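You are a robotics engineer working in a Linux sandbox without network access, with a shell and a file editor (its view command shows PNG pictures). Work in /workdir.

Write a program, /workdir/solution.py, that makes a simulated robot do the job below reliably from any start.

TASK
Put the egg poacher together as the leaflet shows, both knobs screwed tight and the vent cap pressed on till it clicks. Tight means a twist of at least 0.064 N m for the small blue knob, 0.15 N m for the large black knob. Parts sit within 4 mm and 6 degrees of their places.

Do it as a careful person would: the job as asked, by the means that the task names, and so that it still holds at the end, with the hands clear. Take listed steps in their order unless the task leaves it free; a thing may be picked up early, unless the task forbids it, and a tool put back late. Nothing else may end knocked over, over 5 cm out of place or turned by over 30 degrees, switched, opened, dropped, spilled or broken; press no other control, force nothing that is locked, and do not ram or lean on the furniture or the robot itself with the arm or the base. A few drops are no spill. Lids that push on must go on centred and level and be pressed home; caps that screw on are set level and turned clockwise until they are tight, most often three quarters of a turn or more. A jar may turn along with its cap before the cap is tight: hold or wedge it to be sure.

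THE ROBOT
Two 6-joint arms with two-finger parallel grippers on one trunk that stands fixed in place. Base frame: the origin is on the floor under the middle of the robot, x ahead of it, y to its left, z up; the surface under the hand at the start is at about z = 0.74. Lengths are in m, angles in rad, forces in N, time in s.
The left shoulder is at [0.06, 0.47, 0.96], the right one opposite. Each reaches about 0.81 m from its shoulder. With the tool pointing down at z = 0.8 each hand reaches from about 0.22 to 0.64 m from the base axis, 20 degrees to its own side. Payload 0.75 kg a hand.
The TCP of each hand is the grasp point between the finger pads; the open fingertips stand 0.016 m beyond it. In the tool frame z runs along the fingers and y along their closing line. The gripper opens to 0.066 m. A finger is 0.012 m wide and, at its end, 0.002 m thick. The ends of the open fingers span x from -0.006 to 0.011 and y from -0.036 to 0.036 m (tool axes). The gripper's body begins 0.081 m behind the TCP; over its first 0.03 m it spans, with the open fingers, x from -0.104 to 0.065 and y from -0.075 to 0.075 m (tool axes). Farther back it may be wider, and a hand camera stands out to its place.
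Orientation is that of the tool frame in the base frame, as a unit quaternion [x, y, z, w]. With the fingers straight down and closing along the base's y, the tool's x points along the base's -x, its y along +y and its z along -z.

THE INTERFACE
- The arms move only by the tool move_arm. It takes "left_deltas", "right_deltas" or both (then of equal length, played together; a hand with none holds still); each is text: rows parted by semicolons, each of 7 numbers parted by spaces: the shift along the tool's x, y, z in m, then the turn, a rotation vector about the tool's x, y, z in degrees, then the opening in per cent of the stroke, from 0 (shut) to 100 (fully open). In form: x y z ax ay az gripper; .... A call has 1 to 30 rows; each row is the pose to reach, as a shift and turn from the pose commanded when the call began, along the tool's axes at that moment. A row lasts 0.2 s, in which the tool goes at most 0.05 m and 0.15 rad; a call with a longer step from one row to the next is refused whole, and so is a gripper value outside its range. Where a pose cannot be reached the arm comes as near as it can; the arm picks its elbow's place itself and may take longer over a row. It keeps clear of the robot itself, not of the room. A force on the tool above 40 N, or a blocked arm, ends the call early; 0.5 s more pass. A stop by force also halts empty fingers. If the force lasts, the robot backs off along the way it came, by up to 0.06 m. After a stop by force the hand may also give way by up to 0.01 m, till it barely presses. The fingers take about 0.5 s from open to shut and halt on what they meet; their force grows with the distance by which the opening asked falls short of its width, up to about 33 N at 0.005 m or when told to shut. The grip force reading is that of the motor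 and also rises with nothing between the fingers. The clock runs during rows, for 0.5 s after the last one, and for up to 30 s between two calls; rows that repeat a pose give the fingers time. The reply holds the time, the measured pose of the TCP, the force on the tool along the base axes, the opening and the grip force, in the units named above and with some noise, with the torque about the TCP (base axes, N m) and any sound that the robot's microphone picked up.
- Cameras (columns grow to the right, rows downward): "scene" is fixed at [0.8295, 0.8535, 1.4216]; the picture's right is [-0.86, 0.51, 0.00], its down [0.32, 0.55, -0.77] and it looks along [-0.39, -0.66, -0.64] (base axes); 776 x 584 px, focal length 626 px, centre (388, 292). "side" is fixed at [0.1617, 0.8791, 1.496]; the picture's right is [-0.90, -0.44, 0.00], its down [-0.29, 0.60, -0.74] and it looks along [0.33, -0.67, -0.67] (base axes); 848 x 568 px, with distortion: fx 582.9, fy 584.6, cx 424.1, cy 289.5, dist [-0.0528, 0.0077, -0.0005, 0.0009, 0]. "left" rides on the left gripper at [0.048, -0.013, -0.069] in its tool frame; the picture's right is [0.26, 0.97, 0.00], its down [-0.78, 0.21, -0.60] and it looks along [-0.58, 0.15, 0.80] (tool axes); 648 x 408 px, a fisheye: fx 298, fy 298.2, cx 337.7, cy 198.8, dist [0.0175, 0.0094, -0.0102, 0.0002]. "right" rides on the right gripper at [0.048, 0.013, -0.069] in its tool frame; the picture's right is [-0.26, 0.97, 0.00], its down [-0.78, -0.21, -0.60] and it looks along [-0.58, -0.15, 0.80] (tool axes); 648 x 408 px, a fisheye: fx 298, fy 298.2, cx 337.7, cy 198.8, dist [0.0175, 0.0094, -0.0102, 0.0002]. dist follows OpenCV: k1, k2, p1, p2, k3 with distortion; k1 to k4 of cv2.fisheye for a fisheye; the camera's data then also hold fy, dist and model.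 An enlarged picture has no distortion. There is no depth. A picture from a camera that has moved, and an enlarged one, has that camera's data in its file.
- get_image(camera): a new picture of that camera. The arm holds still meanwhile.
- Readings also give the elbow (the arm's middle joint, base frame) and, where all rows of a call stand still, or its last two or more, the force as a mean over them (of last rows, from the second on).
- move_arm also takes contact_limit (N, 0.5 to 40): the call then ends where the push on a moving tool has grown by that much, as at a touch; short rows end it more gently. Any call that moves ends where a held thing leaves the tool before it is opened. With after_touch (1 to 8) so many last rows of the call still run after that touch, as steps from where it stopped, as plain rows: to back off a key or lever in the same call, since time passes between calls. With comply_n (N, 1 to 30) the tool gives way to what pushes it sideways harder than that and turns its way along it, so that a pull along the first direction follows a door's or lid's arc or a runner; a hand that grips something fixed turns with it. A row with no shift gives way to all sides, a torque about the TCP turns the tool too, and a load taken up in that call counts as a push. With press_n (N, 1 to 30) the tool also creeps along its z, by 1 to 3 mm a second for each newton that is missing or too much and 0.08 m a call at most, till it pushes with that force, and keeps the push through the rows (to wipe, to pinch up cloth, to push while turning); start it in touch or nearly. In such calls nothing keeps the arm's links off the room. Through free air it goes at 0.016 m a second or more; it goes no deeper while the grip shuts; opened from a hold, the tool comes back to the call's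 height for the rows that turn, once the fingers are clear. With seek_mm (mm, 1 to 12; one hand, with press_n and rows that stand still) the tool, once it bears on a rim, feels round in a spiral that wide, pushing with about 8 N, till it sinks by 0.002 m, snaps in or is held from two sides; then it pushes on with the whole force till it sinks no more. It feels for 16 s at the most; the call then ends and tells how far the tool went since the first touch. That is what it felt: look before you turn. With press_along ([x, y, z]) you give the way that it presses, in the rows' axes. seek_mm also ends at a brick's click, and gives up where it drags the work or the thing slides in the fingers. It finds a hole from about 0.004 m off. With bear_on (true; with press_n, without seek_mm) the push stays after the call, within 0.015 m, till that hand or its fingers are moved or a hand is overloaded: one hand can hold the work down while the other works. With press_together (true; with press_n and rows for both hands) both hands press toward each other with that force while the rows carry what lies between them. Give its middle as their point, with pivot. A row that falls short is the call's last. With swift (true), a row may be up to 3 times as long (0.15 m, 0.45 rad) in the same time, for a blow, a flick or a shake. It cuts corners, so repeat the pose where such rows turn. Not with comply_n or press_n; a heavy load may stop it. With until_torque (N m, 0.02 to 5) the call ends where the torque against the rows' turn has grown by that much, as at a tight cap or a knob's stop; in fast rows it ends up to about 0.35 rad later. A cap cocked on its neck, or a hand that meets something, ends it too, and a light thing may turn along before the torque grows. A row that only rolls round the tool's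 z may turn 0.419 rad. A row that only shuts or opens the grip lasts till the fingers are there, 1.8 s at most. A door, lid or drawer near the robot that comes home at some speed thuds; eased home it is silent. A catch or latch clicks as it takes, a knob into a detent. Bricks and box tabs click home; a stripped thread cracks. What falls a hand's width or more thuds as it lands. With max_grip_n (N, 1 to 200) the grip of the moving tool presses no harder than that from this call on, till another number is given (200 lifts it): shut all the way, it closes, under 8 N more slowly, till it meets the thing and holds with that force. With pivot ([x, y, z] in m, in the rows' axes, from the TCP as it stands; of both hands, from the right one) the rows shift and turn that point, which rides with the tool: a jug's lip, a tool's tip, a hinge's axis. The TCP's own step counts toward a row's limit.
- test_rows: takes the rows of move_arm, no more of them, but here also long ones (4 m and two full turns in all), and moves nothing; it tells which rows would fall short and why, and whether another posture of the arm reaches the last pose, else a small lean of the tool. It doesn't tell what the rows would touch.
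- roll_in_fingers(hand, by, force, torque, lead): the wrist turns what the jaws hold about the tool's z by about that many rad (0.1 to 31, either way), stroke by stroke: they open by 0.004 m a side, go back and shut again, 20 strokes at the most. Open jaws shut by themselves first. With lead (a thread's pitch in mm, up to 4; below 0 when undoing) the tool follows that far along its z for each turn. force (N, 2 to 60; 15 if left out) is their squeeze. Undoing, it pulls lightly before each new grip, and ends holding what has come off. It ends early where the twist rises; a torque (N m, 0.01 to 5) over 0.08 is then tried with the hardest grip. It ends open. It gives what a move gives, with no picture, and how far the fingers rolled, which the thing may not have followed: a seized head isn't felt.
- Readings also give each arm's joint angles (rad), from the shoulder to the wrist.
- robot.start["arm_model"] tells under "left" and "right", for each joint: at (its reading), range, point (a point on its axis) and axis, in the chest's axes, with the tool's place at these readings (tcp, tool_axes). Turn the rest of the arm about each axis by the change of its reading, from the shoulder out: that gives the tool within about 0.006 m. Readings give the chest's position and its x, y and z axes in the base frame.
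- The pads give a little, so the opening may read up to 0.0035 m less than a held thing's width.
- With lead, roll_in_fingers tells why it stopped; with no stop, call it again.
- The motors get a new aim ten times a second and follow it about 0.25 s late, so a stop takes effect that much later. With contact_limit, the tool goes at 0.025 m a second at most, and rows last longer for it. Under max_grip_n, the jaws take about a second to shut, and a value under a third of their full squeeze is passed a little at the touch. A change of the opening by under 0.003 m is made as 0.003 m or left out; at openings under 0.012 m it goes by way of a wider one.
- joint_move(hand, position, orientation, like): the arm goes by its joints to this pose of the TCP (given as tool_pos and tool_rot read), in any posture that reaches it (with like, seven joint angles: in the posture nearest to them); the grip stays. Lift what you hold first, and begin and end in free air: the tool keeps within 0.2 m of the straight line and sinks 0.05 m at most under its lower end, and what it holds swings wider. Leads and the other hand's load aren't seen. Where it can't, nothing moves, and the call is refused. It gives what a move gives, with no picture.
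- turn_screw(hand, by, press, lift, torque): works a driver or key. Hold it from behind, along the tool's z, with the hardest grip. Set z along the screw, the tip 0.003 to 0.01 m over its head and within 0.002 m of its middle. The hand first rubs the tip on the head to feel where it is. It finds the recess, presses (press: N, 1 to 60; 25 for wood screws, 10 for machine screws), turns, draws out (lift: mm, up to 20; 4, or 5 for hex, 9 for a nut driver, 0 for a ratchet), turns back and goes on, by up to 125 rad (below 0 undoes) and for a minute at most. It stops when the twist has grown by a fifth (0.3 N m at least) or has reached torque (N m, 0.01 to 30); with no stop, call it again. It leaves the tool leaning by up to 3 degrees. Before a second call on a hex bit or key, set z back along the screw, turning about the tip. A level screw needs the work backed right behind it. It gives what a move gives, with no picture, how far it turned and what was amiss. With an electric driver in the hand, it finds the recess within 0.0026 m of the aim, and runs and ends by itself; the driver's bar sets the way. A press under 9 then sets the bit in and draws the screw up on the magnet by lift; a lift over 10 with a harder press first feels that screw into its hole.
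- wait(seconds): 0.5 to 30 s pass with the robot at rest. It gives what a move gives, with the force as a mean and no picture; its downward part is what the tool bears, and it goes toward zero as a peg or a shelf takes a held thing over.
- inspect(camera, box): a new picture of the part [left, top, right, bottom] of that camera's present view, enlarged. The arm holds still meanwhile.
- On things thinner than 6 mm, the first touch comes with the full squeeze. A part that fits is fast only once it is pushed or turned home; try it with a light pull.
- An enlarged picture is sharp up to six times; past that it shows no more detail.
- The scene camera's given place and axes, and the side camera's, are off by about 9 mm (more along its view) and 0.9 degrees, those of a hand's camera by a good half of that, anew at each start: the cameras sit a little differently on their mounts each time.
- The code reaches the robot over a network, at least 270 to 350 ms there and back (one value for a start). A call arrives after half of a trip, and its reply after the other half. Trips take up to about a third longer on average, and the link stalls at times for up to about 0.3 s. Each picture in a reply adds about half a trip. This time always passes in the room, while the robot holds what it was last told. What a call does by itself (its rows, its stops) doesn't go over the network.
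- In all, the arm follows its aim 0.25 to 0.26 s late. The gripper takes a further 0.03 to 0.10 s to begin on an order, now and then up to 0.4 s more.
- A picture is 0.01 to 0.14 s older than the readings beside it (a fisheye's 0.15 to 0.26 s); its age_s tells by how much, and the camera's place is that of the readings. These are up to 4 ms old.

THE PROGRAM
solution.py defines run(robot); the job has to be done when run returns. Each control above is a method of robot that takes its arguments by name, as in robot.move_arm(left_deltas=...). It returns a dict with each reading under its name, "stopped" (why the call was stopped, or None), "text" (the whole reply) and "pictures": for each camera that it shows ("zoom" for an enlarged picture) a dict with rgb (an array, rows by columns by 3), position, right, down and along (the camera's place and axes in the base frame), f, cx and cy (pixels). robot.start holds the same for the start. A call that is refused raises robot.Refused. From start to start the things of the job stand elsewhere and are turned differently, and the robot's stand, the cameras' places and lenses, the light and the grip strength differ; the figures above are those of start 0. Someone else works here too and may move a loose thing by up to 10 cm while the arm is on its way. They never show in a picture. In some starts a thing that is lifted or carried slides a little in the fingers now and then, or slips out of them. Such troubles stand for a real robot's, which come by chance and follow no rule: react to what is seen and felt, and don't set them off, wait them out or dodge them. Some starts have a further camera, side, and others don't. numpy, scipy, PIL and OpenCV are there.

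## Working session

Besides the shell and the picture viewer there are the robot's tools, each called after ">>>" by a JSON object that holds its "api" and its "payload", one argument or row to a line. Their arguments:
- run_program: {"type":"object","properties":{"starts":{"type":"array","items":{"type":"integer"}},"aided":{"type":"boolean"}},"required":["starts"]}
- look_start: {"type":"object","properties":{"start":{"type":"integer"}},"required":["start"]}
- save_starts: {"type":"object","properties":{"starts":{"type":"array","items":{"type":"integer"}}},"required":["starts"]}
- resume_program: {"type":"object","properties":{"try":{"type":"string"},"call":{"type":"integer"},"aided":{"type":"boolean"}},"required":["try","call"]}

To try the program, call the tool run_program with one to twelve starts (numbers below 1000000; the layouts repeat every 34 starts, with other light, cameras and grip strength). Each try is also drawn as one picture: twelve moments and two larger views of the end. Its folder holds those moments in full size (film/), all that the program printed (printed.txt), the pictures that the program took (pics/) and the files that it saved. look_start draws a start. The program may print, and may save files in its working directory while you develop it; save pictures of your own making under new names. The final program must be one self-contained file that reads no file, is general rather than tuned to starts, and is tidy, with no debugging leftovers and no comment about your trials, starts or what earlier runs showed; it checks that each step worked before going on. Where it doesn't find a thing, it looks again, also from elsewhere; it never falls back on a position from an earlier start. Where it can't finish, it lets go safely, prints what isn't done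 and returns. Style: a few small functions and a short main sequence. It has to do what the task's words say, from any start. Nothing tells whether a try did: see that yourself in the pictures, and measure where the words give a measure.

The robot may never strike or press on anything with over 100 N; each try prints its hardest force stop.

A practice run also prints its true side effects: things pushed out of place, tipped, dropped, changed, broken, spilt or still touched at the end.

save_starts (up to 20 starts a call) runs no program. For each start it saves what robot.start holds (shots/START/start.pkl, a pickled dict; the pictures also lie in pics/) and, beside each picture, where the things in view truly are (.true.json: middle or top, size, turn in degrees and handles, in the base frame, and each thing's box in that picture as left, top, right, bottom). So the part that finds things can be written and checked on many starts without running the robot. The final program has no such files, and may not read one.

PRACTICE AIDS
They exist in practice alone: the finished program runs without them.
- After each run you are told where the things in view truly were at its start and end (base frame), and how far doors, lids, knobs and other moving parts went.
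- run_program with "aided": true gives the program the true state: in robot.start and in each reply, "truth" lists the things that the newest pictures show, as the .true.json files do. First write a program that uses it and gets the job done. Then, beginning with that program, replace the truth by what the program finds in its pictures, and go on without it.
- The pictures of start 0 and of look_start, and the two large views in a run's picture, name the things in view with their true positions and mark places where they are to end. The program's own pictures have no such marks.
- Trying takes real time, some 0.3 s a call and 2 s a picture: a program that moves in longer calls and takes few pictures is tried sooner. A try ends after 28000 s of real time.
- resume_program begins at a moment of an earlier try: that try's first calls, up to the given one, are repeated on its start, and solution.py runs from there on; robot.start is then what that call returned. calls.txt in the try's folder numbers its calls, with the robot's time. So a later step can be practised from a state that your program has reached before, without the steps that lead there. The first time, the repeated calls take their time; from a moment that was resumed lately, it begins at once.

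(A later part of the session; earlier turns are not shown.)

```bash
cd /workdir; cat > solution.py <<'E'
import numpy as np
def run(robot):
    r=robot.inspect(camera="scene", box=[50,30,360,330])
    print(r['text'])
    print({k:(v.shape if hasattr(v,'shape') else v) for k,v in r['pictures']['zoom'].items()})
    for b in ([55,120,185,220],[130,80,260,180],[200,40,330,140],[80,190,210,290],[110,230,240,330],[160,150,290,250],[230,110,360,210],[200,170,330,270]):
        robot.inspect(camera="scene", box=b)
    for t in robot.start['truth']:
        print(t)
E
```

```text
(no output)
```

>>> {"api": "run_program", "payload": {
  "starts": [8],
  "aided": true
}}

```text
start 8: the program ran to its end; ended at 5 s after 9 calls; force stops 0; side effects: none; picture: runs/003_start8/film.png
truly, at the start (base frame, m): poacher pan middle [0.578, -0.059, 0.771], turned -34.0 degrees; cup carrier middle [0.473, 0.253, 0.751], turned -41.0 degrees; yellow poaching cup middle [0.456, 0.486, 0.764], turned -60.0 degrees; yellow poaching cup middle [0.652, 0.476, 0.764], turned -16.0 degrees; yellow poaching cup middle [0.664, 0.28, 0.764], turned -177.0 degrees; yellow poaching cup middle [0.66, 0.129, 0.764], turned 179.0 degrees; glass poacher lid middle [0.52, -0.27, 0.771], turned -130.0 degrees; black heat collar middle [0.637, -0.514, 0.744], turned -110.0 degrees; small blue knob middle [0.29, -0.044, 0.75], turned -110.0 degrees; large black knob middle [0.281, -0.375, 0.754], turned 76.0 degrees; red vent cap middle [0.484, -0.447, 0.748], turned 166.0 degrees
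truly, at the end (base frame, m): poacher pan middle [0.578, -0.059, 0.771], turned -34.0 degrees; cup carrier middle [0.473, 0.253, 0.751], turned -41.0 degrees; yellow poaching cup middle [0.456, 0.486, 0.764], turned -60.0 degrees; yellow poaching cup middle [0.652, 0.476, 0.764], turned -16.0 degrees; yellow poaching cup middle [0.664, 0.28, 0.764], turned -177.0 degrees; yellow poaching cup middle [0.66, 0.129, 0.764], turned 179.0 degrees; glass poacher lid middle [0.52, -0.27, 0.771], turned -130.0 degrees; black heat collar middle [0.637, -0.514, 0.744], turned -110.0 degrees; small blue knob middle [0.29, -0.044, 0.75], turned -110.0 degrees; large black knob middle [0.281, -0.375, 0.754], turned 76.0 degrees; red vent cap middle [0.484, -0.447, 0.748], turned 166.0 degrees
1.95 times; it has an f, cx and cy of its own
{'position': (3,), 'right': (3,), 'down': (3,), 'along': (3,), 'f': 1517.4, 'cx': 744.2, 'cy': 510.0, 'age_s': 0.025, 'rgb': (584, 776, 3)}
{'name': 'poacher pan', 'centre': [0.578, -0.059, 0.771], 'size': [0.349, 0.208, 0.062], 'yaw': -34.0, 'tilt': 0, 'foot_top_z': [0.74, 0.802]}
{'name': 'cup carrier', 'centre': [0.473, 0.253, 0.751], 'size': [0.196, 0.196, 0.023], 'yaw': -41.0, 'tilt': 0, 'foot_top_z': [0.74, 0.763]}
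{'name': 'yellow poaching cup', 'centre': [0.456, 0.486, 0.764], 'size': [0.07, 0.07, 0.049], 'yaw': -60.0, 'tilt': 0, 'foot_top_z': [0.74, 0.789]}
{'name': 'yellow poaching cup', 'centre': [0.652, 0.476, 0.764], 'size': [0.07, 0.07, 0.049], 'yaw': -16.0, 'tilt': 0, 'foot_top_z': [0.74, 0.789]}
{'name': 'yellow poaching cup', 'centre': [0.664, 0.28, 0.764], 'size': [0.07, 0.07, 0.049], 'yaw': -177.0, 'tilt': 0, 'foot_top_z': [0.74, 0.789]}
{'name': 'yellow poaching cup', 'centre': [0.66, 0.129, 0.764], 'size': [0.07, 0.07, 0.049], 'yaw': 179.0, 'tilt': 0, 'foot_top_z': [0.74, 0.789]}
{'name': 'glass poacher lid', 'centre': [0.52, -0.27, 0.771], 'size': [0.208, 0.208, 0.062], 'yaw': -130.0, 'tilt': 0, 'foot_top_z': [0.74, 0.802]}
{'name': 'black heat collar', 'centre': [0.637, -0.514, 0.744], 'size': [0.05, 0.05, 0.008], 'yaw': -110.0, 'tilt': 0, 'foot_top_z': [0.74, 0.748]}
{'name': 'small blue knob', 'centre': [0.29, -0.044, 0.75], 'size': [0.024, 0.024, 0.021], 'yaw': -110.0, 'tilt': 0, 'foot_top_z': [0.74, 0.761]}
{'name': 'large black knob', 'centre': [0.281, -0.375, 0.754], 'size': [0.036, 0.036, 0.029], 'yaw': 76.0, 'tilt': 0, 'foot_top_z': [0.74, 0.769]}
{'name': 'red vent cap', 'centre': [0.484, -0.447, 0.748], 'size': [0.018, 0.018, 0.017], 'yaw': 166.0, 'tilt': 0, 'foot_top_z': [0.74, 0.757]}
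```

```bash
cd /workdir; ls -R runs | head -60; cat runs/003_start8/calls.txt; cat runs/003_start8/printed.txt | head -30
```

```text
runs:
003_start8

runs/003_start8:
calls.txt
film
film.png
pics
printed.txt
solution.py

runs/003_start8/film:
00_0s.png
01_0s.png
02_0s.png
03_0s.png
04_0s.png
05_0s.png
06_5s.png
07_5s.png
08_5s.png
09_5s.png
10_5s.png
11_5s.png

runs/003_start8/pics:
000_left.json
000_left.png
000_right.json
000_right.png
000_scene.json
000_scene.png
000_side.json
000_side.png
001_zoom.json
001_zoom.png
002_zoom.json
002_zoom.png
003_zoom.json
003_zoom.png
004_zoom.json
004_zoom.png
005_zoom.json
005_zoom.png
006_zoom.json
006_zoom.png
007_zoom.json
007_zoom.png
008_zoom.json
008_zoom.png
009_zoom.json
009_zoom.png
1 0.2 s inspect
2 0.8 s inspect
3 1.4 s inspect
4 1.9 s inspect
5 2.5 s inspect
6 3.0 s inspect
7 3.5 s inspect
8 4.1 s inspect
9 4.6 s inspect
1.95 times; it has an f, cx and cy of its own
{'position': (3,), 'right': (3,), 'down': (3,), 'along': (3,), 'f': 1517.4, 'cx': 744.2, 'cy': 510.0, 'age_s': 0.025, 'rgb': (584, 776, 3)}
{'name': 'poacher pan', 'centre': [0.578, -0.059, 0.771], 'size': [0.349, 0.208, 0.062], 'yaw': -34.0, 'tilt': 0, 'foot_top_z': [0.74, 0.802]}
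{'name': 'cup carrier', 'centre': [0.473, 0.253, 0.751], 'size': [0.196, 0.196, 0.023], 'yaw': -41.0, 'tilt': 0, 'foot_top_z': [0.74, 0.763]}
{'name': 'yellow poaching cup', 'centre': [0.456, 0.486, 0.764], 'size': [0.07, 0.07, 0.049], 'yaw': -60.0, 'tilt': 0, 'foot_top_z': [0.74, 0.789]}
{'name': 'yellow poaching cup', 'centre': [0.652, 0.476, 0.764], 'size': [0.07, 0.07, 0.049], 'yaw': -16.0, 'tilt': 0, 'foot_top_z': [0.74, 0.789]}
{'name': 'yellow poaching cup', 'centre': [0.664, 0.28, 0.764], 'size': [0.07, 0.07, 0.049], 'yaw': -177.0, 'tilt': 0, 'foot_top_z': [0.74, 0.789]}
{'name': 'yellow poaching cup', 'centre': [0.66, 0.129, 0.764], 'size': [0.07, 0.07, 0.049], 'yaw': 179.0, 'tilt': 0, 'foot_top_z': [0.74, 0.789]}
{'name': 'glass poacher lid', 'centre': [0.52, -0.27, 0.771], 'size': [0.208, 0.208, 0.062], 'yaw': -130.0, 'tilt': 0, 'foot_top_z': [0.74, 0.802]}
{'name': 'black heat collar', 'centre': [0.637, -0.514, 0.744], 'size': [0.05, 0.05, 0.008], 'yaw': -110.0, 'tilt': 0, 'foot_top_z': [0.74, 0.748]}
{'name': 'small blue knob', 'centre': [0.29, -0.044, 0.75], 'size': [0.024, 0.024, 0.021], 'yaw': -110.0, 'tilt': 0, 'foot_top_z': [0.74, 0.761]}
{'name': 'large black knob', 'centre': [0.281, -0.375, 0.754], 'size': [0.036, 0.036, 0.029], 'yaw': 76.0, 'tilt': 0, 'foot_top_z': [0.74, 0.769]}
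{'name': 'red vent cap', 'centre': [0.484, -0.447, 0.748], 'size': [0.018, 0.018, 0.017], 'yaw': 166.0, 'tilt': 0, 'foot_top_z': [0.74, 0.757]}
```

View /workdir/runs/003_start8/pics/001_zoom.png

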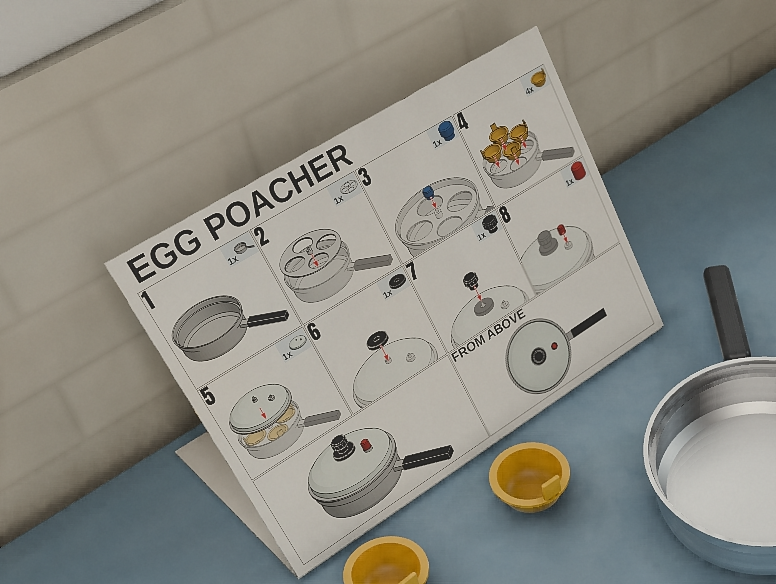

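```bash
cd /workdir; python3 -c "
import cv2,numpy as np
I=[cv2.imread(f'runs/003_start8/pics/00{i}_zoom.png') for i in range(2,10)]
cv2.imwrite('/tmp/a.png',np.vstack([np.hstack(I[0:2]),np.hstack(I[2:4])]))
cv2.imwrite('/tmp/b.png',np.vstack([np.hstack(I[4:6]),np.hstack(I[6:8])]))"
```

```text
(no output)
```

View /tmp/a.png

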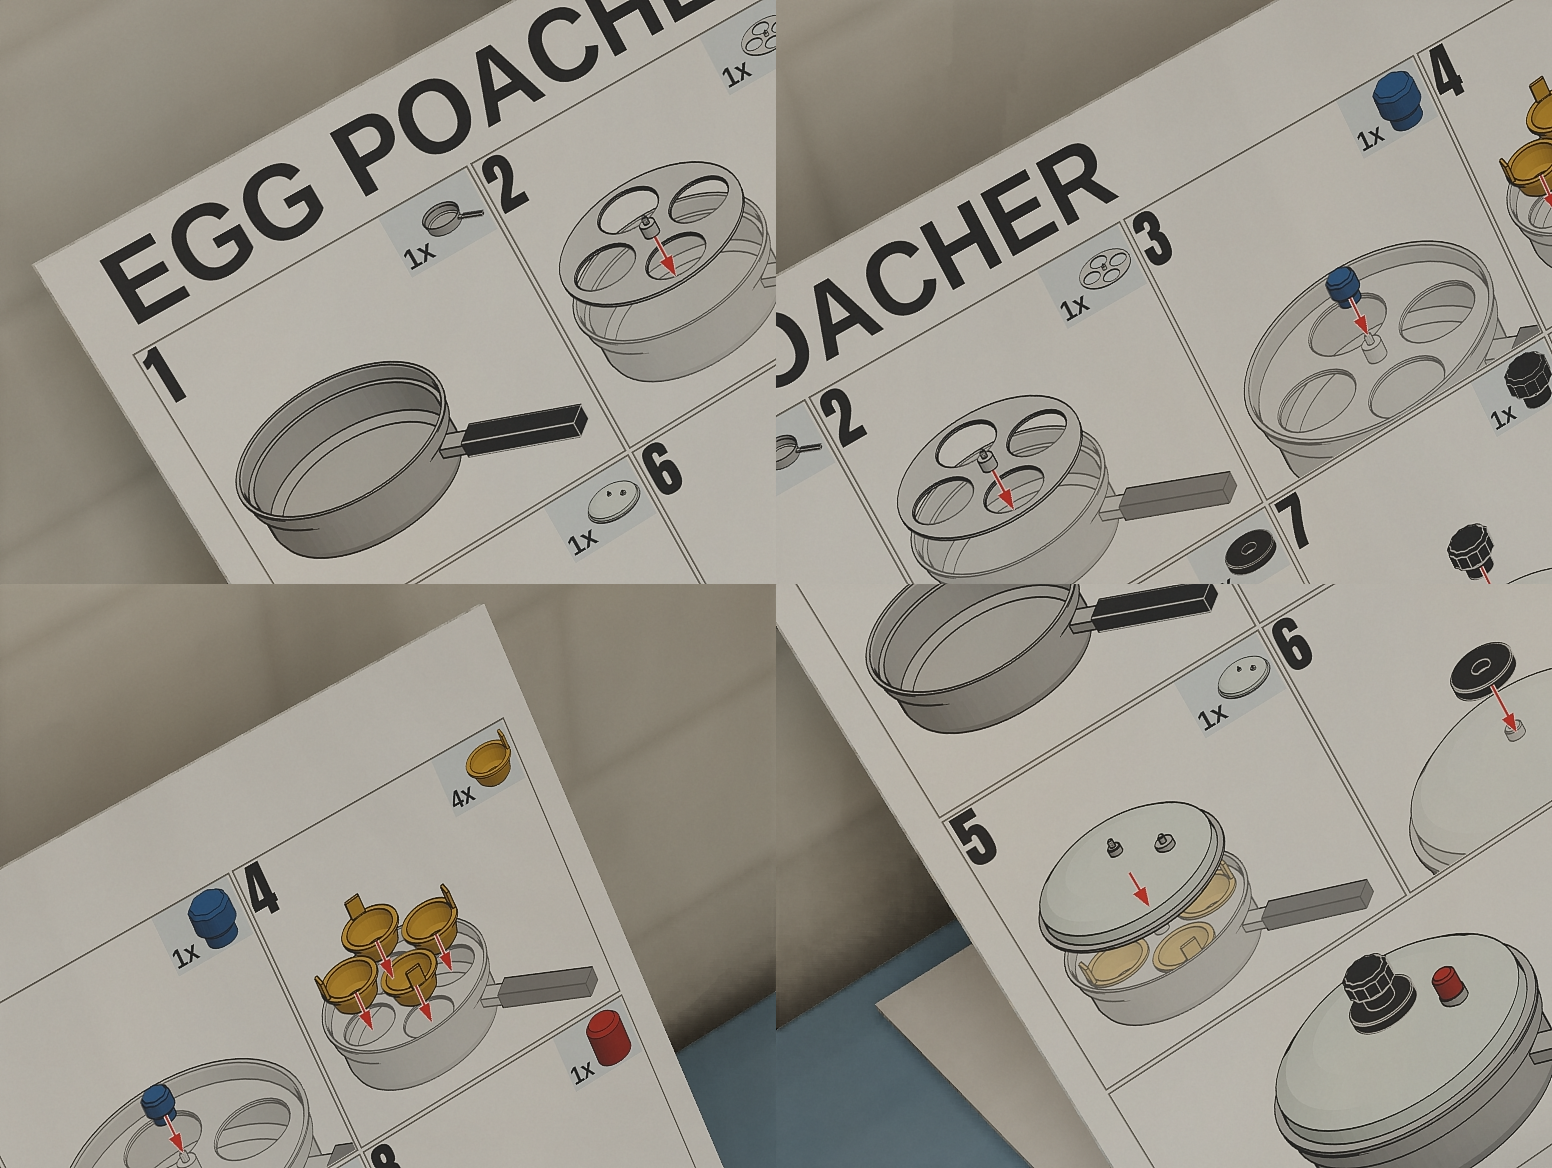

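View /tmp/b.png

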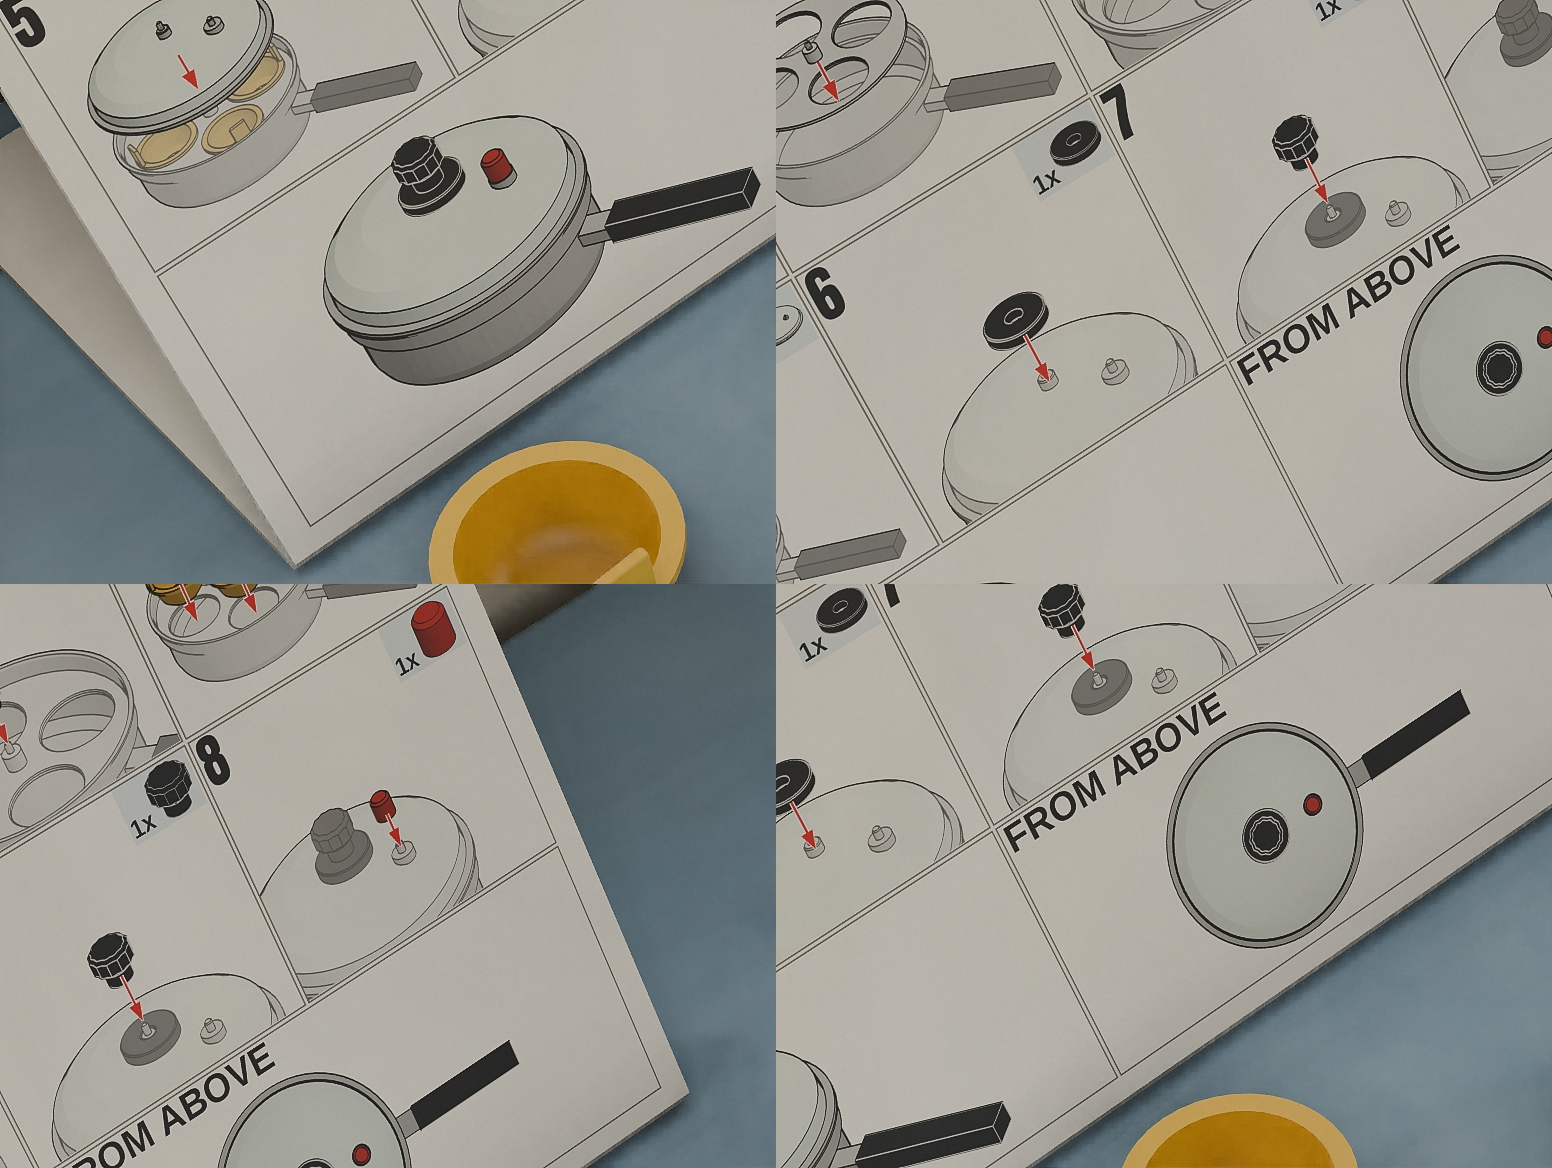

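```bash
cd /workdir; cat > solution.py <<'E'
import numpy as np, os, sys, time, pickle
from scipy.spatial.transform import Rotation as Ro
def proj(p,X):
    d=np.array(X)-p['position']
    return np.array([p['cx']+p['f']*(d@p['right'])/(d@p['along']), p['cy']+p['f']*(d@p['down'])/(d@p['along'])])
def run(robot):
    print(os.getcwd(), os.path.exists('/workdir/shots'), sys.version, os.cpu_count())
    print([a for a in dir(robot) if not a.startswith('_')])
    T={t['name']:t for t in robot.start['truth']}
    P=robot.start['pictures']['scene']
    t0=time.time()
    r=robot.move_arm(left_deltas="0 0 -0.02 0 0 0 100")
    print(time.time()-t0, r['text'], list(r), list(r.get('pictures',{})))
    t0=time.time()
    r=robot.wait(seconds=0.5)
    print(time.time()-t0, r['text'], list(r), list(r.get('pictures',{})))
    t0=time.time()
    r=robot.get_image(camera='left')
    print(time.time()-t0, r['text'], list(r), list(r.get('pictures',{})))
    t0=time.time()
    r=robot.inspect(camera='left',box=[270,100,378,168])
    print(time.time()-t0, r['text'], list(r), list(r.get('pictures',{})))
    print({k:(v.shape if k=='rgb' else v) for k,v in r['pictures']['zoom'].items()})
    t0=time.time()
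    r=robot.test_rows(left_deltas="0 0 -0.02 0 0 0 100; 0 0 -0.02 0 0 170 100; -0.6 0 0 0 0 170 100")
    print(time.time()-t0, r)
    for n,t in T.items():
        u=proj(P,t['centre'])
        for s in ([64,48] if t['size'][0]<0.1 else [64,48,110,82]).__iter__().__class__ and ([(64,48)] if t['size'][0]<0.1 else [(64,48),(120,90)]):
            robot.inspect(camera='scene',box=[int(u[0]-s[0]),int(u[1]-s[1]),int(u[0]+s[0]),int(u[1]+s[1])])
E
```

```text
(no output)
```

>>> {"api": "run_program", "payload": {
  "starts": [0],
  "aided": true
}}

```text
start 0: the program ran to its end; ended at 10 s after 16 calls; force stops 0; side effects: none; picture: runs/004_start0/film.png
truly, at the start (base frame, m): poacher pan middle [0.562, -0.054, 0.771], turned -44.0 degrees; cup carrier middle [0.522, 0.284, 0.751], turned -72.0 degrees; yellow poaching cup middle [0.301, 0.448, 0.764], turned -86.0 degrees; yellow poaching cup middle [0.438, 0.561, 0.764], turned -35.0 degrees; yellow poaching cup middle [0.598, 0.499, 0.764], turned 111.0 degrees; yellow poaching cup middle [0.662, 0.208, 0.764], turned 161.0 degrees; glass poacher lid middle [0.524, -0.227, 0.771], turned -130.0 degrees; black heat collar middle [0.298, -0.385, 0.744], turned -69.0 degrees; small blue knob middle [0.301, 0.312, 0.75], turned -117.0 degrees; large black knob middle [0.569, -0.46, 0.754], turned -161.0 degrees; red vent cap middle [0.736, -0.286, 0.748], turned 10.0 degrees
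truly, at the end (base frame, m): poacher pan middle [0.562, -0.054, 0.771], turned -44.0 degrees; cup carrier middle [0.522, 0.284, 0.751], turned -72.0 degrees; yellow poaching cup middle [0.301, 0.448, 0.764], turned -86.0 degrees; yellow poaching cup middle [0.438, 0.561, 0.764], turned -35.0 degrees; yellow poaching cup middle [0.598, 0.499, 0.764], turned 111.0 degrees; yellow poaching cup middle [0.662, 0.208, 0.764], turned 161.0 degrees; glass poacher lid middle [0.524, -0.227, 0.771], turned -130.0 degrees; black heat collar middle [0.298, -0.385, 0.744], turned -69.0 degrees; small blue knob middle [0.301, 0.312, 0.75], turned -117.0 degrees; large black knob middle [0.569, -0.46, 0.754], turned -161.0 degrees; red vent cap middle [0.736, -0.286, 0.748], turned 10.0 degrees
es'] []
2.7540571689605713 taken ['stopped', 'text', 'taken', 'truth', 'pictures'] ['left']
2.6330795288085938 5.72 times; it has an f, cx and cy of its own ['stopped', 'text', '5.72 times; it has an f, cx and cy of its own', 'truth', 'pictures'] ['zoom']
{'position': array([0.3172, 0.1946, 1.0911]), 'right': array([-0.2548,  0.9668,  0.0199]), 'down': array([0.7872, 0.1954, 0.5849]), 'along': array([ 0.5615,  0.1647, -0.8109]), 'f': 1704.4, 'cx': 408.0, 'cy': 709.9, 'age_s': 0.162, 'rgb': (648, 648, 3)}
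1.3913824558258057 {'stopped': None, 'text': 'left hand would fall short: row 3 (row 3: the arm is stretched; short by 0.439 m and 0.0 rad; no clear posture reaches the last pose from here)', 'left hand would fall short': 'row 3 (row 3: the arm is stretched; short by 0.439 m and 0.0 rad; no clear posture reaches the last pose from here)', 'truth': [{'name': 'poacher pan', 'centre': [0.562, -0.054, 0.771], 'size': [0.349, 0.208, 0.062], 'yaw': -44.0, 'tilt': 0, 'foot_top_z': [0.74, 0.802]}, {'name': 'cup carrier', 'centre': [0.522, 0.284, 0.751], 'size': [0.196, 0.196, 0.023], 'yaw': -72.0, 'tilt': 0, 'foot_top_z': [0.74, 0.763]}, {'name': 'yellow poaching cup', 'centre': [0.301, 0.448, 0.764], 'size': [0.07, 0.07, 0.049], 'yaw': -86.0, 'tilt': 0, 'foot_top_z': [0.74, 0.789]}, {'name': 'yellow poaching cup', 'centre': [0.438, 0.561, 0.764], 'size': [0.07, 0.07, 0.049], 'yaw': -35.0, 'tilt': 0, 'foot_top_z': [0.74, 0.789]}, {'name': 'yellow poaching cup', 'centre': [0.598, 0.499, 0.764], 'size': [0.07, 0.07, 0.049], 'yaw': 111.0, 'tilt': 0, 'foot_top_z': [0.74, 0.789]}, {'name': 'yellow poaching cup', 'centre': [0.662, 0.208, 0.764], 'size': [0.07, 0.07, 0.049], 'yaw': 161.0, 'tilt': 0, 'foot_top_z': [0.74, 0.789]}, {'name': 'glass poacher lid', 'centre': [0.524, -0.227, 0.771], 'size': [0.208, 0.208, 0.062], 'yaw': -130.0, 'tilt': 0, 'foot_top_z': [0.74, 0.802]}, {'name': 'black heat collar', 'centre': [0.298, -0.385, 0.744], 'size': [0.05, 0.05, 0.008], 'yaw': -69.0, 'tilt': 0, 'foot_top_z': [0.74, 0.748]}, {'name': 'small blue knob', 'centre': [0.301, 0.312, 0.75], 'size': [0.024, 0.024, 0.021], 'yaw': -117.0, 'tilt': 0, 'foot_top_z': [0.74, 0.761]}, {'name': 'large black knob', 'centre': [0.569, -0.46, 0.754], 'size': [0.036, 0.036, 0.029], 'yaw': -161.0, 'tilt': 0, 'foot_top_z':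 [0.74, 0.769]}, {'name': 'red vent cap', 'centre': [0.736, -0.286, 0.748], 'size': [0.018, 0.018, 0.017], 'yaw': 10.0, 'tilt': 0, 'foot_top_z': [0.74, 0.757]}], 'pictures': {}}
```

```bash
cd /workdir; cut -c1-900 runs/004_start0/printed.txt | head -60; cat runs/004_start0/calls.txt; ls runs/004_start0/pics
```

```text
/workdir/runs/004_start0 True 3.13.15 (main, Aug  5 2026, 12:25:43) [GCC 15.3.0] 2
['Refused', 'start']
2.3005757331848145 time_s: 0.9
left_tool_pos: [0.3633, 0.2076, 1.0199]
left_tool_rot: [0.001, 1.0, 0.008, -0.009]
left_force: [-2.1, 2.3, -3.9]
left_ft_torque: [-0.17, -0.11, 0.0]
left_opening: 0.066
left_grip_force: 0.0
left_joint angles: [0.714, 0.162, 0.0, 1.499, 0.0, 1.506, 0.712]
left_elbow: [0.1412, 0.4001, 1.2469]
right_tool_pos: [0.3984, -0.1269, 0.9653]
right_tool_rot: [0.0, 1.0, -0.005, -0.004]
right_force: [3.3, 3.9, 1.1]
right_ft_torque: [-0.09, 0.16, 0.01]
right_opening: 0.066
right_grip_force: 0.0
right_joint angles: [0.792, 0.463, 0.0, 1.232, 0.0, 1.461, 0.791]
right_elbow: [0.191, -0.3369, 1.202]
left joints allow a turn about the tool's z of: [3.665, -2.269]
chest position: [-0.0, 0.0001, 0.96]
chest axes: [[1.0, 0.0, 0.0], [0.0, 1.0, 0.0], [0.0, 0.0, 1.0]] ['stopped', 'text', 'time_s', 'left_tool_pos', 'left_tool_rot', 'left_force', 'left_ft_torque', 'left_opening', 'left_grip_force', 'left_joint angles', 'left_elbow', 'right_tool_pos', 'right_tool_rot', 'right_force', 'right_ft_torque', 'right_opening', 'right_grip_force', 'right_joint angles', 'right_elbow', "left joints allow a turn about the tool's z of", 'chest position', 'chest axes', 'truth', 'pictures'] []
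2.6650872230529785 time_s: 2.3
left_tool_pos: [0.3634, 0.2075, 1.0206]
left_tool_rot: [0.001, 1.0, 0.008, -0.009]
left_force: [-2.0, 1.9, -3.3]
left_mean force: [-2.03, 2.22, -3.33]
left_ft_torque: [-0.17, -0.15, -0.01]
left_opening: 0.066
left_grip_force: 0.1
left_joint angles: [0.714, 0.161, 0.0, 1.496, 0.0, 1.508, 0.712]
left_elbow: [0.1412, 0.4001, 1.2469]
right_tool_pos: [0.3983, -0.127, 0.9651]
right_tool_rot: [0.0, 1.0, -0.005, -0.005]
right_force: [2.8, 3.5, 1.9]
right_mean force: [3.75, 3.16, 1.91]
right_ft_torque: [-0.08, 0.13, -0.02]
right_opening: 0.066
right_grip_force: 0.1
right_joint angles: [0.792, 0.463, 0.0, 1.234, 0.0, 1.461, 0.791]
right_elbow: [0.191, -0.3369, 1.202]
chest position: [-0.0, 0.0001, 0.96]
chest axes: [[1.0, 0.0, 0.0], [0.0, 1.0, 0.0], [0.0, 0.0, 1.0]] ['stopped', 'text', 'time_s', 'left_tool_pos', 'left_tool_rot', 'left_force', 'left_mean force', 'left_ft_torque', 'left_opening', 'left_grip_force', 'left_joint angles', 'left_elbow', 'right_tool_pos', 'right_tool_rot', 'right_force', 'right_mean force', 'right_ft_torque', 'right_opening', 'right_grip_force', 'right_joint angles', 'right_elbow', 'chest position', 'chest axes', 'truth', 'pictures'] []
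2.7540571689605713 taken ['stopped', 'text', 'taken', 'truth', 'pictures'] ['left']
2.6330795288085938 5.72 times; it has an f, cx and cy of its own ['stopped', 'text', '5.72 times; it has an f, cx and cy of its own', 'truth', 'pictures'] ['zoom']
{'position': array([0.3172, 0.1946, 1.0911]), 'right': array([-0.2548,  0.9668,  0.0199]), 'down': array([0.7872, 0.1954, 0.5849]), 'along': array([ 0.5615,  0.1647, -0.8109]), 'f': 1704.4, 'cx': 408.0, 'cy': 709.9, 'age_s': 0.162, 'rgb': (648, 648, 3)}
1.3913824558258057 {'stopped': None, 'text': 'left hand would fall short: row 3 (row 3: the arm is stretched; short by 0.439 m and 0.0 rad; no clear posture reaches the last pose from here)', 'left hand would fall short': 'row 3 (row 3: the arm is stretched; short by 0.439 m and 0.0 rad; no clear posture reaches the last pose from here)', 'truth': [{'name': 'poacher pan', 'centre': [0.562, -0.054, 0.771], 'size': [0.349, 0.208, 0.062], 'yaw': -44.0, 'tilt': 0, 'foot_top_z': [0.74, 0.802]}, {'name': 'cup carrier', 'centre': [0.522, 0.284, 0.751], 'size': [0.196, 0.196, 0.023], 'yaw': -72.0, 'tilt': 0, 'foot_top_z': [0.74, 0.763]}, {'name': 'yellow poaching cup', 'centre': [0.301, 0.448, 0.764], 'size': [0.07, 0.07, 0.049], 'yaw': -86.0, 'tilt': 0, 'foot_top_z': [0.74, 0.789]}, {'name': 'yellow poaching cup', 'centre': [0.438, 0.561, 0.764], 'size': [0.07, 0.07, 0.049], 'yaw': -35.0, 'tilt
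1 0.9 s move_arm
2 2.3 s wait
3 2.6 s get_image
4 3.2 s inspect
5 3.7 s test_rows
6 4.1 s inspect
7 4.6 s inspect
8 5.1 s inspect
9 5.6 s inspect
10 6.2 s inspect
11 6.7 s inspect
12 7.3 s inspect
13 7.8 s inspect
14 8.3 s inspect
15 8.9 s inspect
16 9.4 s inspect
000_left.json
000_left.png
000_right.json
000_right.png
000_scene.json
000_scene.png
000_side.json
000_side.png
003_left.json
003_left.png
004_zoom.json
004_zoom.png
006_zoom.json
006_zoom.png
007_zoom.json
007_zoom.png
008_zoom.json
008_zoom.png
010_zoom.json
010_zoom.png
011_zoom.json
011_zoom.png
012_zoom.json
012_zoom.png
013_zoom.json
013_zoom.png
014_zoom.json
014_zoom.png
015_zoom.json
015_zoom.png
016_zoom.json
016_zoom.png
017_zoom.json
017_zoom.png
```

```bash
cd /workdir; mkdir -p dev; cat > dev/mont.py <<'E'
import sys,cv2,numpy as np
def mont(ims,cols,w,out,labels=None):
    T=[]
    h=int(w*max(i.shape[0]/i.shape[1] for i in ims))
    for k,i in enumerate(ims):
        s=w/i.shape[1]
        i=cv2.resize(i,(w,int(i.shape[0]*s)),interpolation=cv2.INTER_AREA if s<1 else cv2.INTER_CUBIC)
        t=np.zeros((h,w,3),np.uint8); t[:i.shape[0]]=i[:h]
        if labels: cv2.putText(t,str(labels[k]),(4,16),0,0.5,(0,255,255),1)
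        T.append(t)
    while len(T)%cols: T.append(np.zeros_like(T[0]))
    cv2.imwrite(out,np.vstack([np.hstack(T[r:r+cols]) for r in range(0,len(T),cols)]))
if __name__=='__main__':
    out,cols,w=sys.argv[1],int(sys.argv[2]),int(sys.argv[3])
    fs=sys.argv[4:]
    mont([cv2.imread(f) for f in fs],cols,w,out,[f.split('/')[-1][:-4] for f in fs])
E
cd runs/004_start0/pics; python3 ../../../dev/mont.py /tmp/a.png 3 560 00[6-8]_zoom.png 01*_zoom.png 004_zoom.png
```

```text
(no output)
```

View /tmp/a.png

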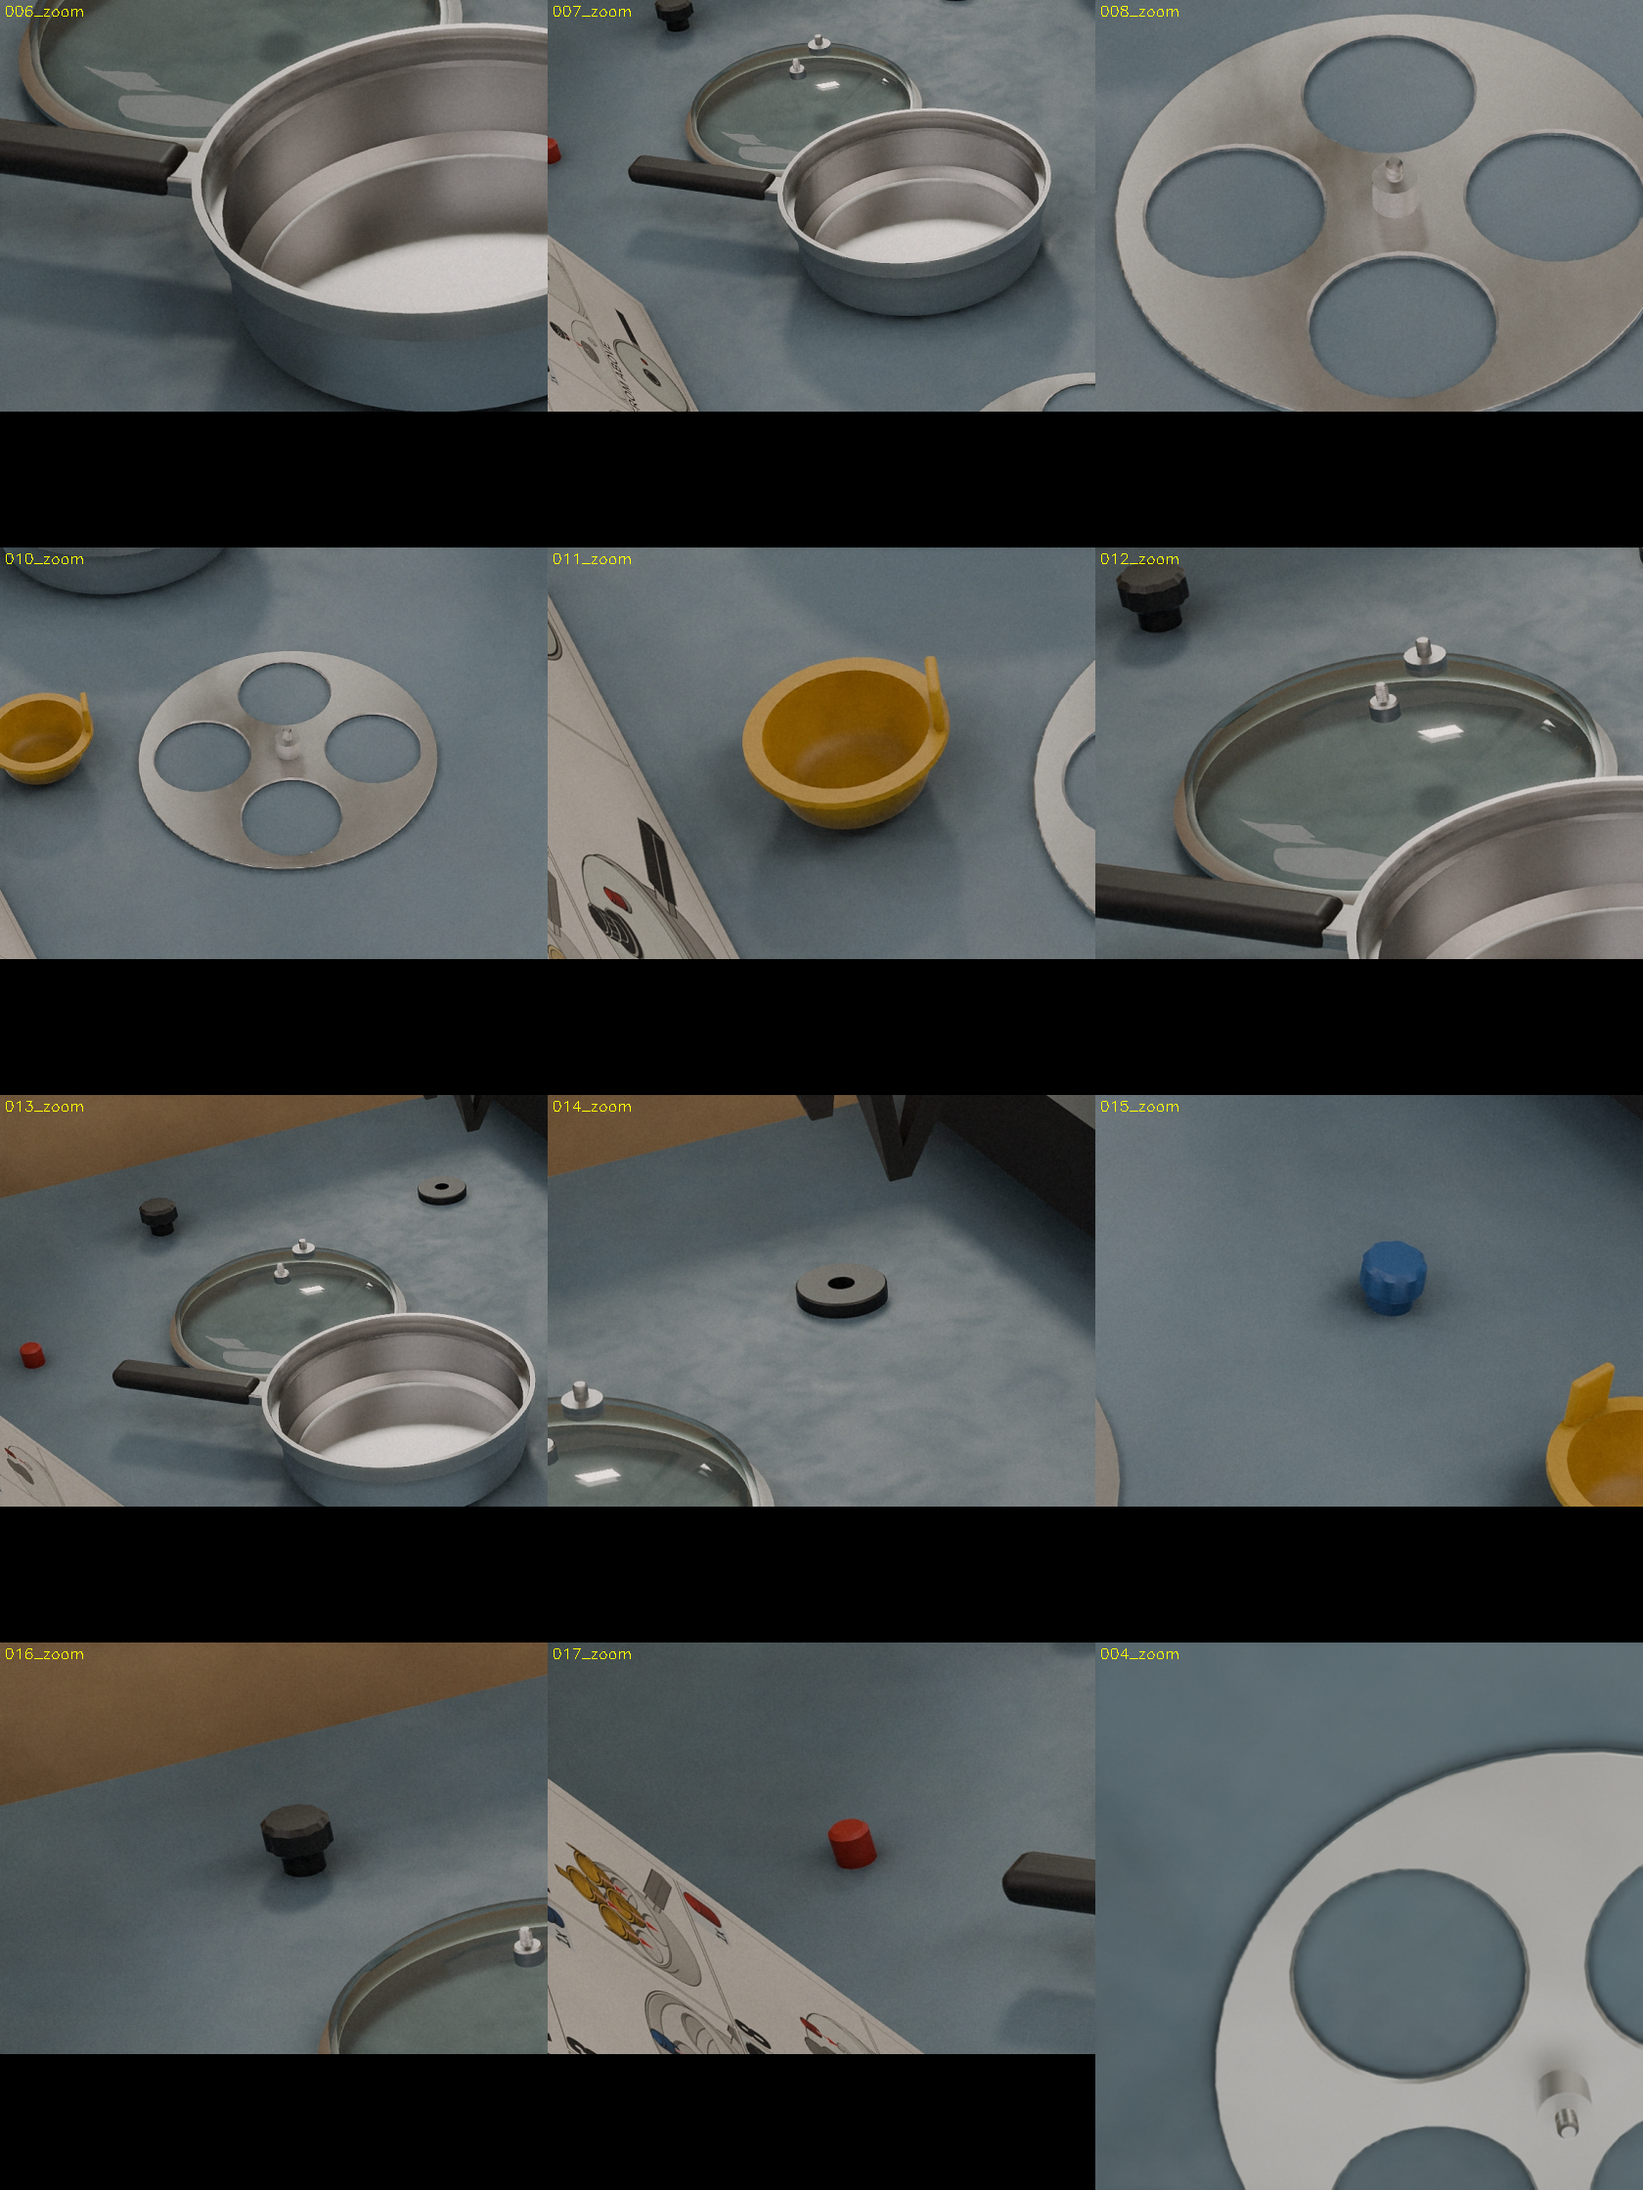

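```bash
cd /workdir
cat > dev/rec.py <<'E'
"""Recording wrapper for practice runs."""
import pickle, time, numpy as np
class Rec:
    def __init__(s, robot):
        s._r=robot; s.start=robot.start; s.Refused=robot.Refused; s.log=[('start',{},s._strip(robot.start))]; s.n=0
    def _strip(s,r):
        r=dict(r)
        if r.get('pictures'): r['pictures']={k:{a:b for a,b in v.items() if a!='rgb'} for k,v in r['pictures'].items()}
        return r
    def __getattr__(s,name):
        f=getattr(s._r,name)
        def g(**kw):
            t=time.time(); r=f(**kw); s.n+=1
            rr=s._strip(r); rr['real']=time.time()-t; rr['n']=s.n
            s.log.append((name,kw,rr)); return r
        return g
    def note(s,**kw): s.log.append(('note',kw,{}))
    def save(s): pickle.dump(s.log,open('log.pkl','wb'))
E
cat > solution.py <<'E'
import numpy as np, sys, pickle, cv2
sys.path.insert(0,'/workdir/dev')
from rec import Rec
from scipy.spatial.transform import Rotation as Ro
DOWN=np.diag([-1.,1,-1])
def rz(a): return Ro.from_euler('z',a,degrees=True).as_matrix()
class Arm:
    def __init__(s,robot,name):
        s.r=robot; s.n=name; s.p=np.array(robot.start[name+'_tool_pos']); s.R=Ro.from_quat(robot.start[name+'_tool_rot']).as_matrix(); s.g=100
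    def go(s,p,R,g=None):
        g=s.g if g is None else g
        d=s.R.T@(np.array(p)-s.p); w=Ro.from_matrix(s.R.T@R).as_rotvec()
        n=int(max(1,np.ceil(np.linalg.norm(d)/0.04),np.ceil(np.linalg.norm(w)/0.14)))
        rows=[list(d*k/n)+list(np.degrees(w)*k/n)+[g] for k in list(range(1,n+1))+[n,n]]
        r=s.r.move_arm(**{s.n+'_deltas':';'.join(' '.join('%.5f'%v for v in row) for row in rows)})
        s.p=np.array(p,float); s.R=R; s.g=g
        s.r.note(hand=s.n,p=s.p,R=R,g=g)
        e=np.array(r[s.n+'_tool_pos'])-s.p; a=Ro.from_matrix(Ro.from_quat(r[s.n+'_tool_rot']).as_matrix()@R.T).as_rotvec()
        print(s.n,np.round(p,3),'err',np.round(e*1000,1),np.round(np.degrees(a),1),r[s.n+'_force'],r['stopped'])
        return r
def run(robot):
    robot=Rec(robot)
    L,Rr=Arm(robot,'left'),Arm(robot,'right')
    def shot(a):
        p=robot.get_image(camera=a.n)['pictures'][a.n]
        cv2.imwrite('i%03d.png'%robot.n,p['rgb'][:,:,::-1])
    try:
        Rr.go([0.35,-0.45,1.0],DOWN)
        for g in (100,70,40,0,100):
            L.go(L.p,L.R,g); shot(L)
        for p,y in [((0.50,0.284,0.95),0),((0.522,0.284,0.86),0),((0.522,0.284,0.80),0),((0.522,0.284,0.82),-60),((0.522,0.284,0.84),-120),((0.522,0.284,0.84),70),
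                    ((0.35,0.35,0.90),0),((0.30,0.312,0.80),-30),((0.30,0.448,0.83),30),((0.44,0.56,0.86),-60),((0.60,0.45,0.90),-90),((0.62,0.25,0.90),-120),
                    ((0.51,0.0,0.95),-40),((0.511,-0.005,0.86),-40),((0.511,-0.005,0.86),-110),((0.511,-0.005,0.86),30),((0.35,0.0,0.9),0),((0.3,0.15,0.82),0),((0.35,0.45,1.0),0)]:
            L.go(p,rz(y)@DOWN); shot(L)
        for p,y in [((0.50,-0.227,0.98),0),((0.524,-0.227,0.88),0),((0.524,-0.227,0.835),30),((0.524,-0.227,0.85),90),((0.524,-0.227,0.85),-50),
                    ((0.30,-0.385,0.90),30),((0.298,-0.385,0.79),30),((0.569,-0.46,0.81),40),((0.569,-0.46,0.88),100),((0.70,-0.286,0.90),60),((0.736,-0.286,0.80),20),((0.68,-0.25,0.92),20),
                    ((0.51,0.0,0.95),40),((0.511,-0.005,0.86),40),((0.511,-0.005,0.86),110),((0.511,-0.005,0.86),-30),((0.35,-0.1,0.9),0),((0.35,-0.45,1.0),0)]:
            Rr.go(p,rz(y)@DOWN); shot(Rr)
        for g in (70,40,0,100):
            Rr.go(Rr.p,Rr.R,g); shot(Rr)
    finally:
        robot.save()
E
```

```text
(no output)
```

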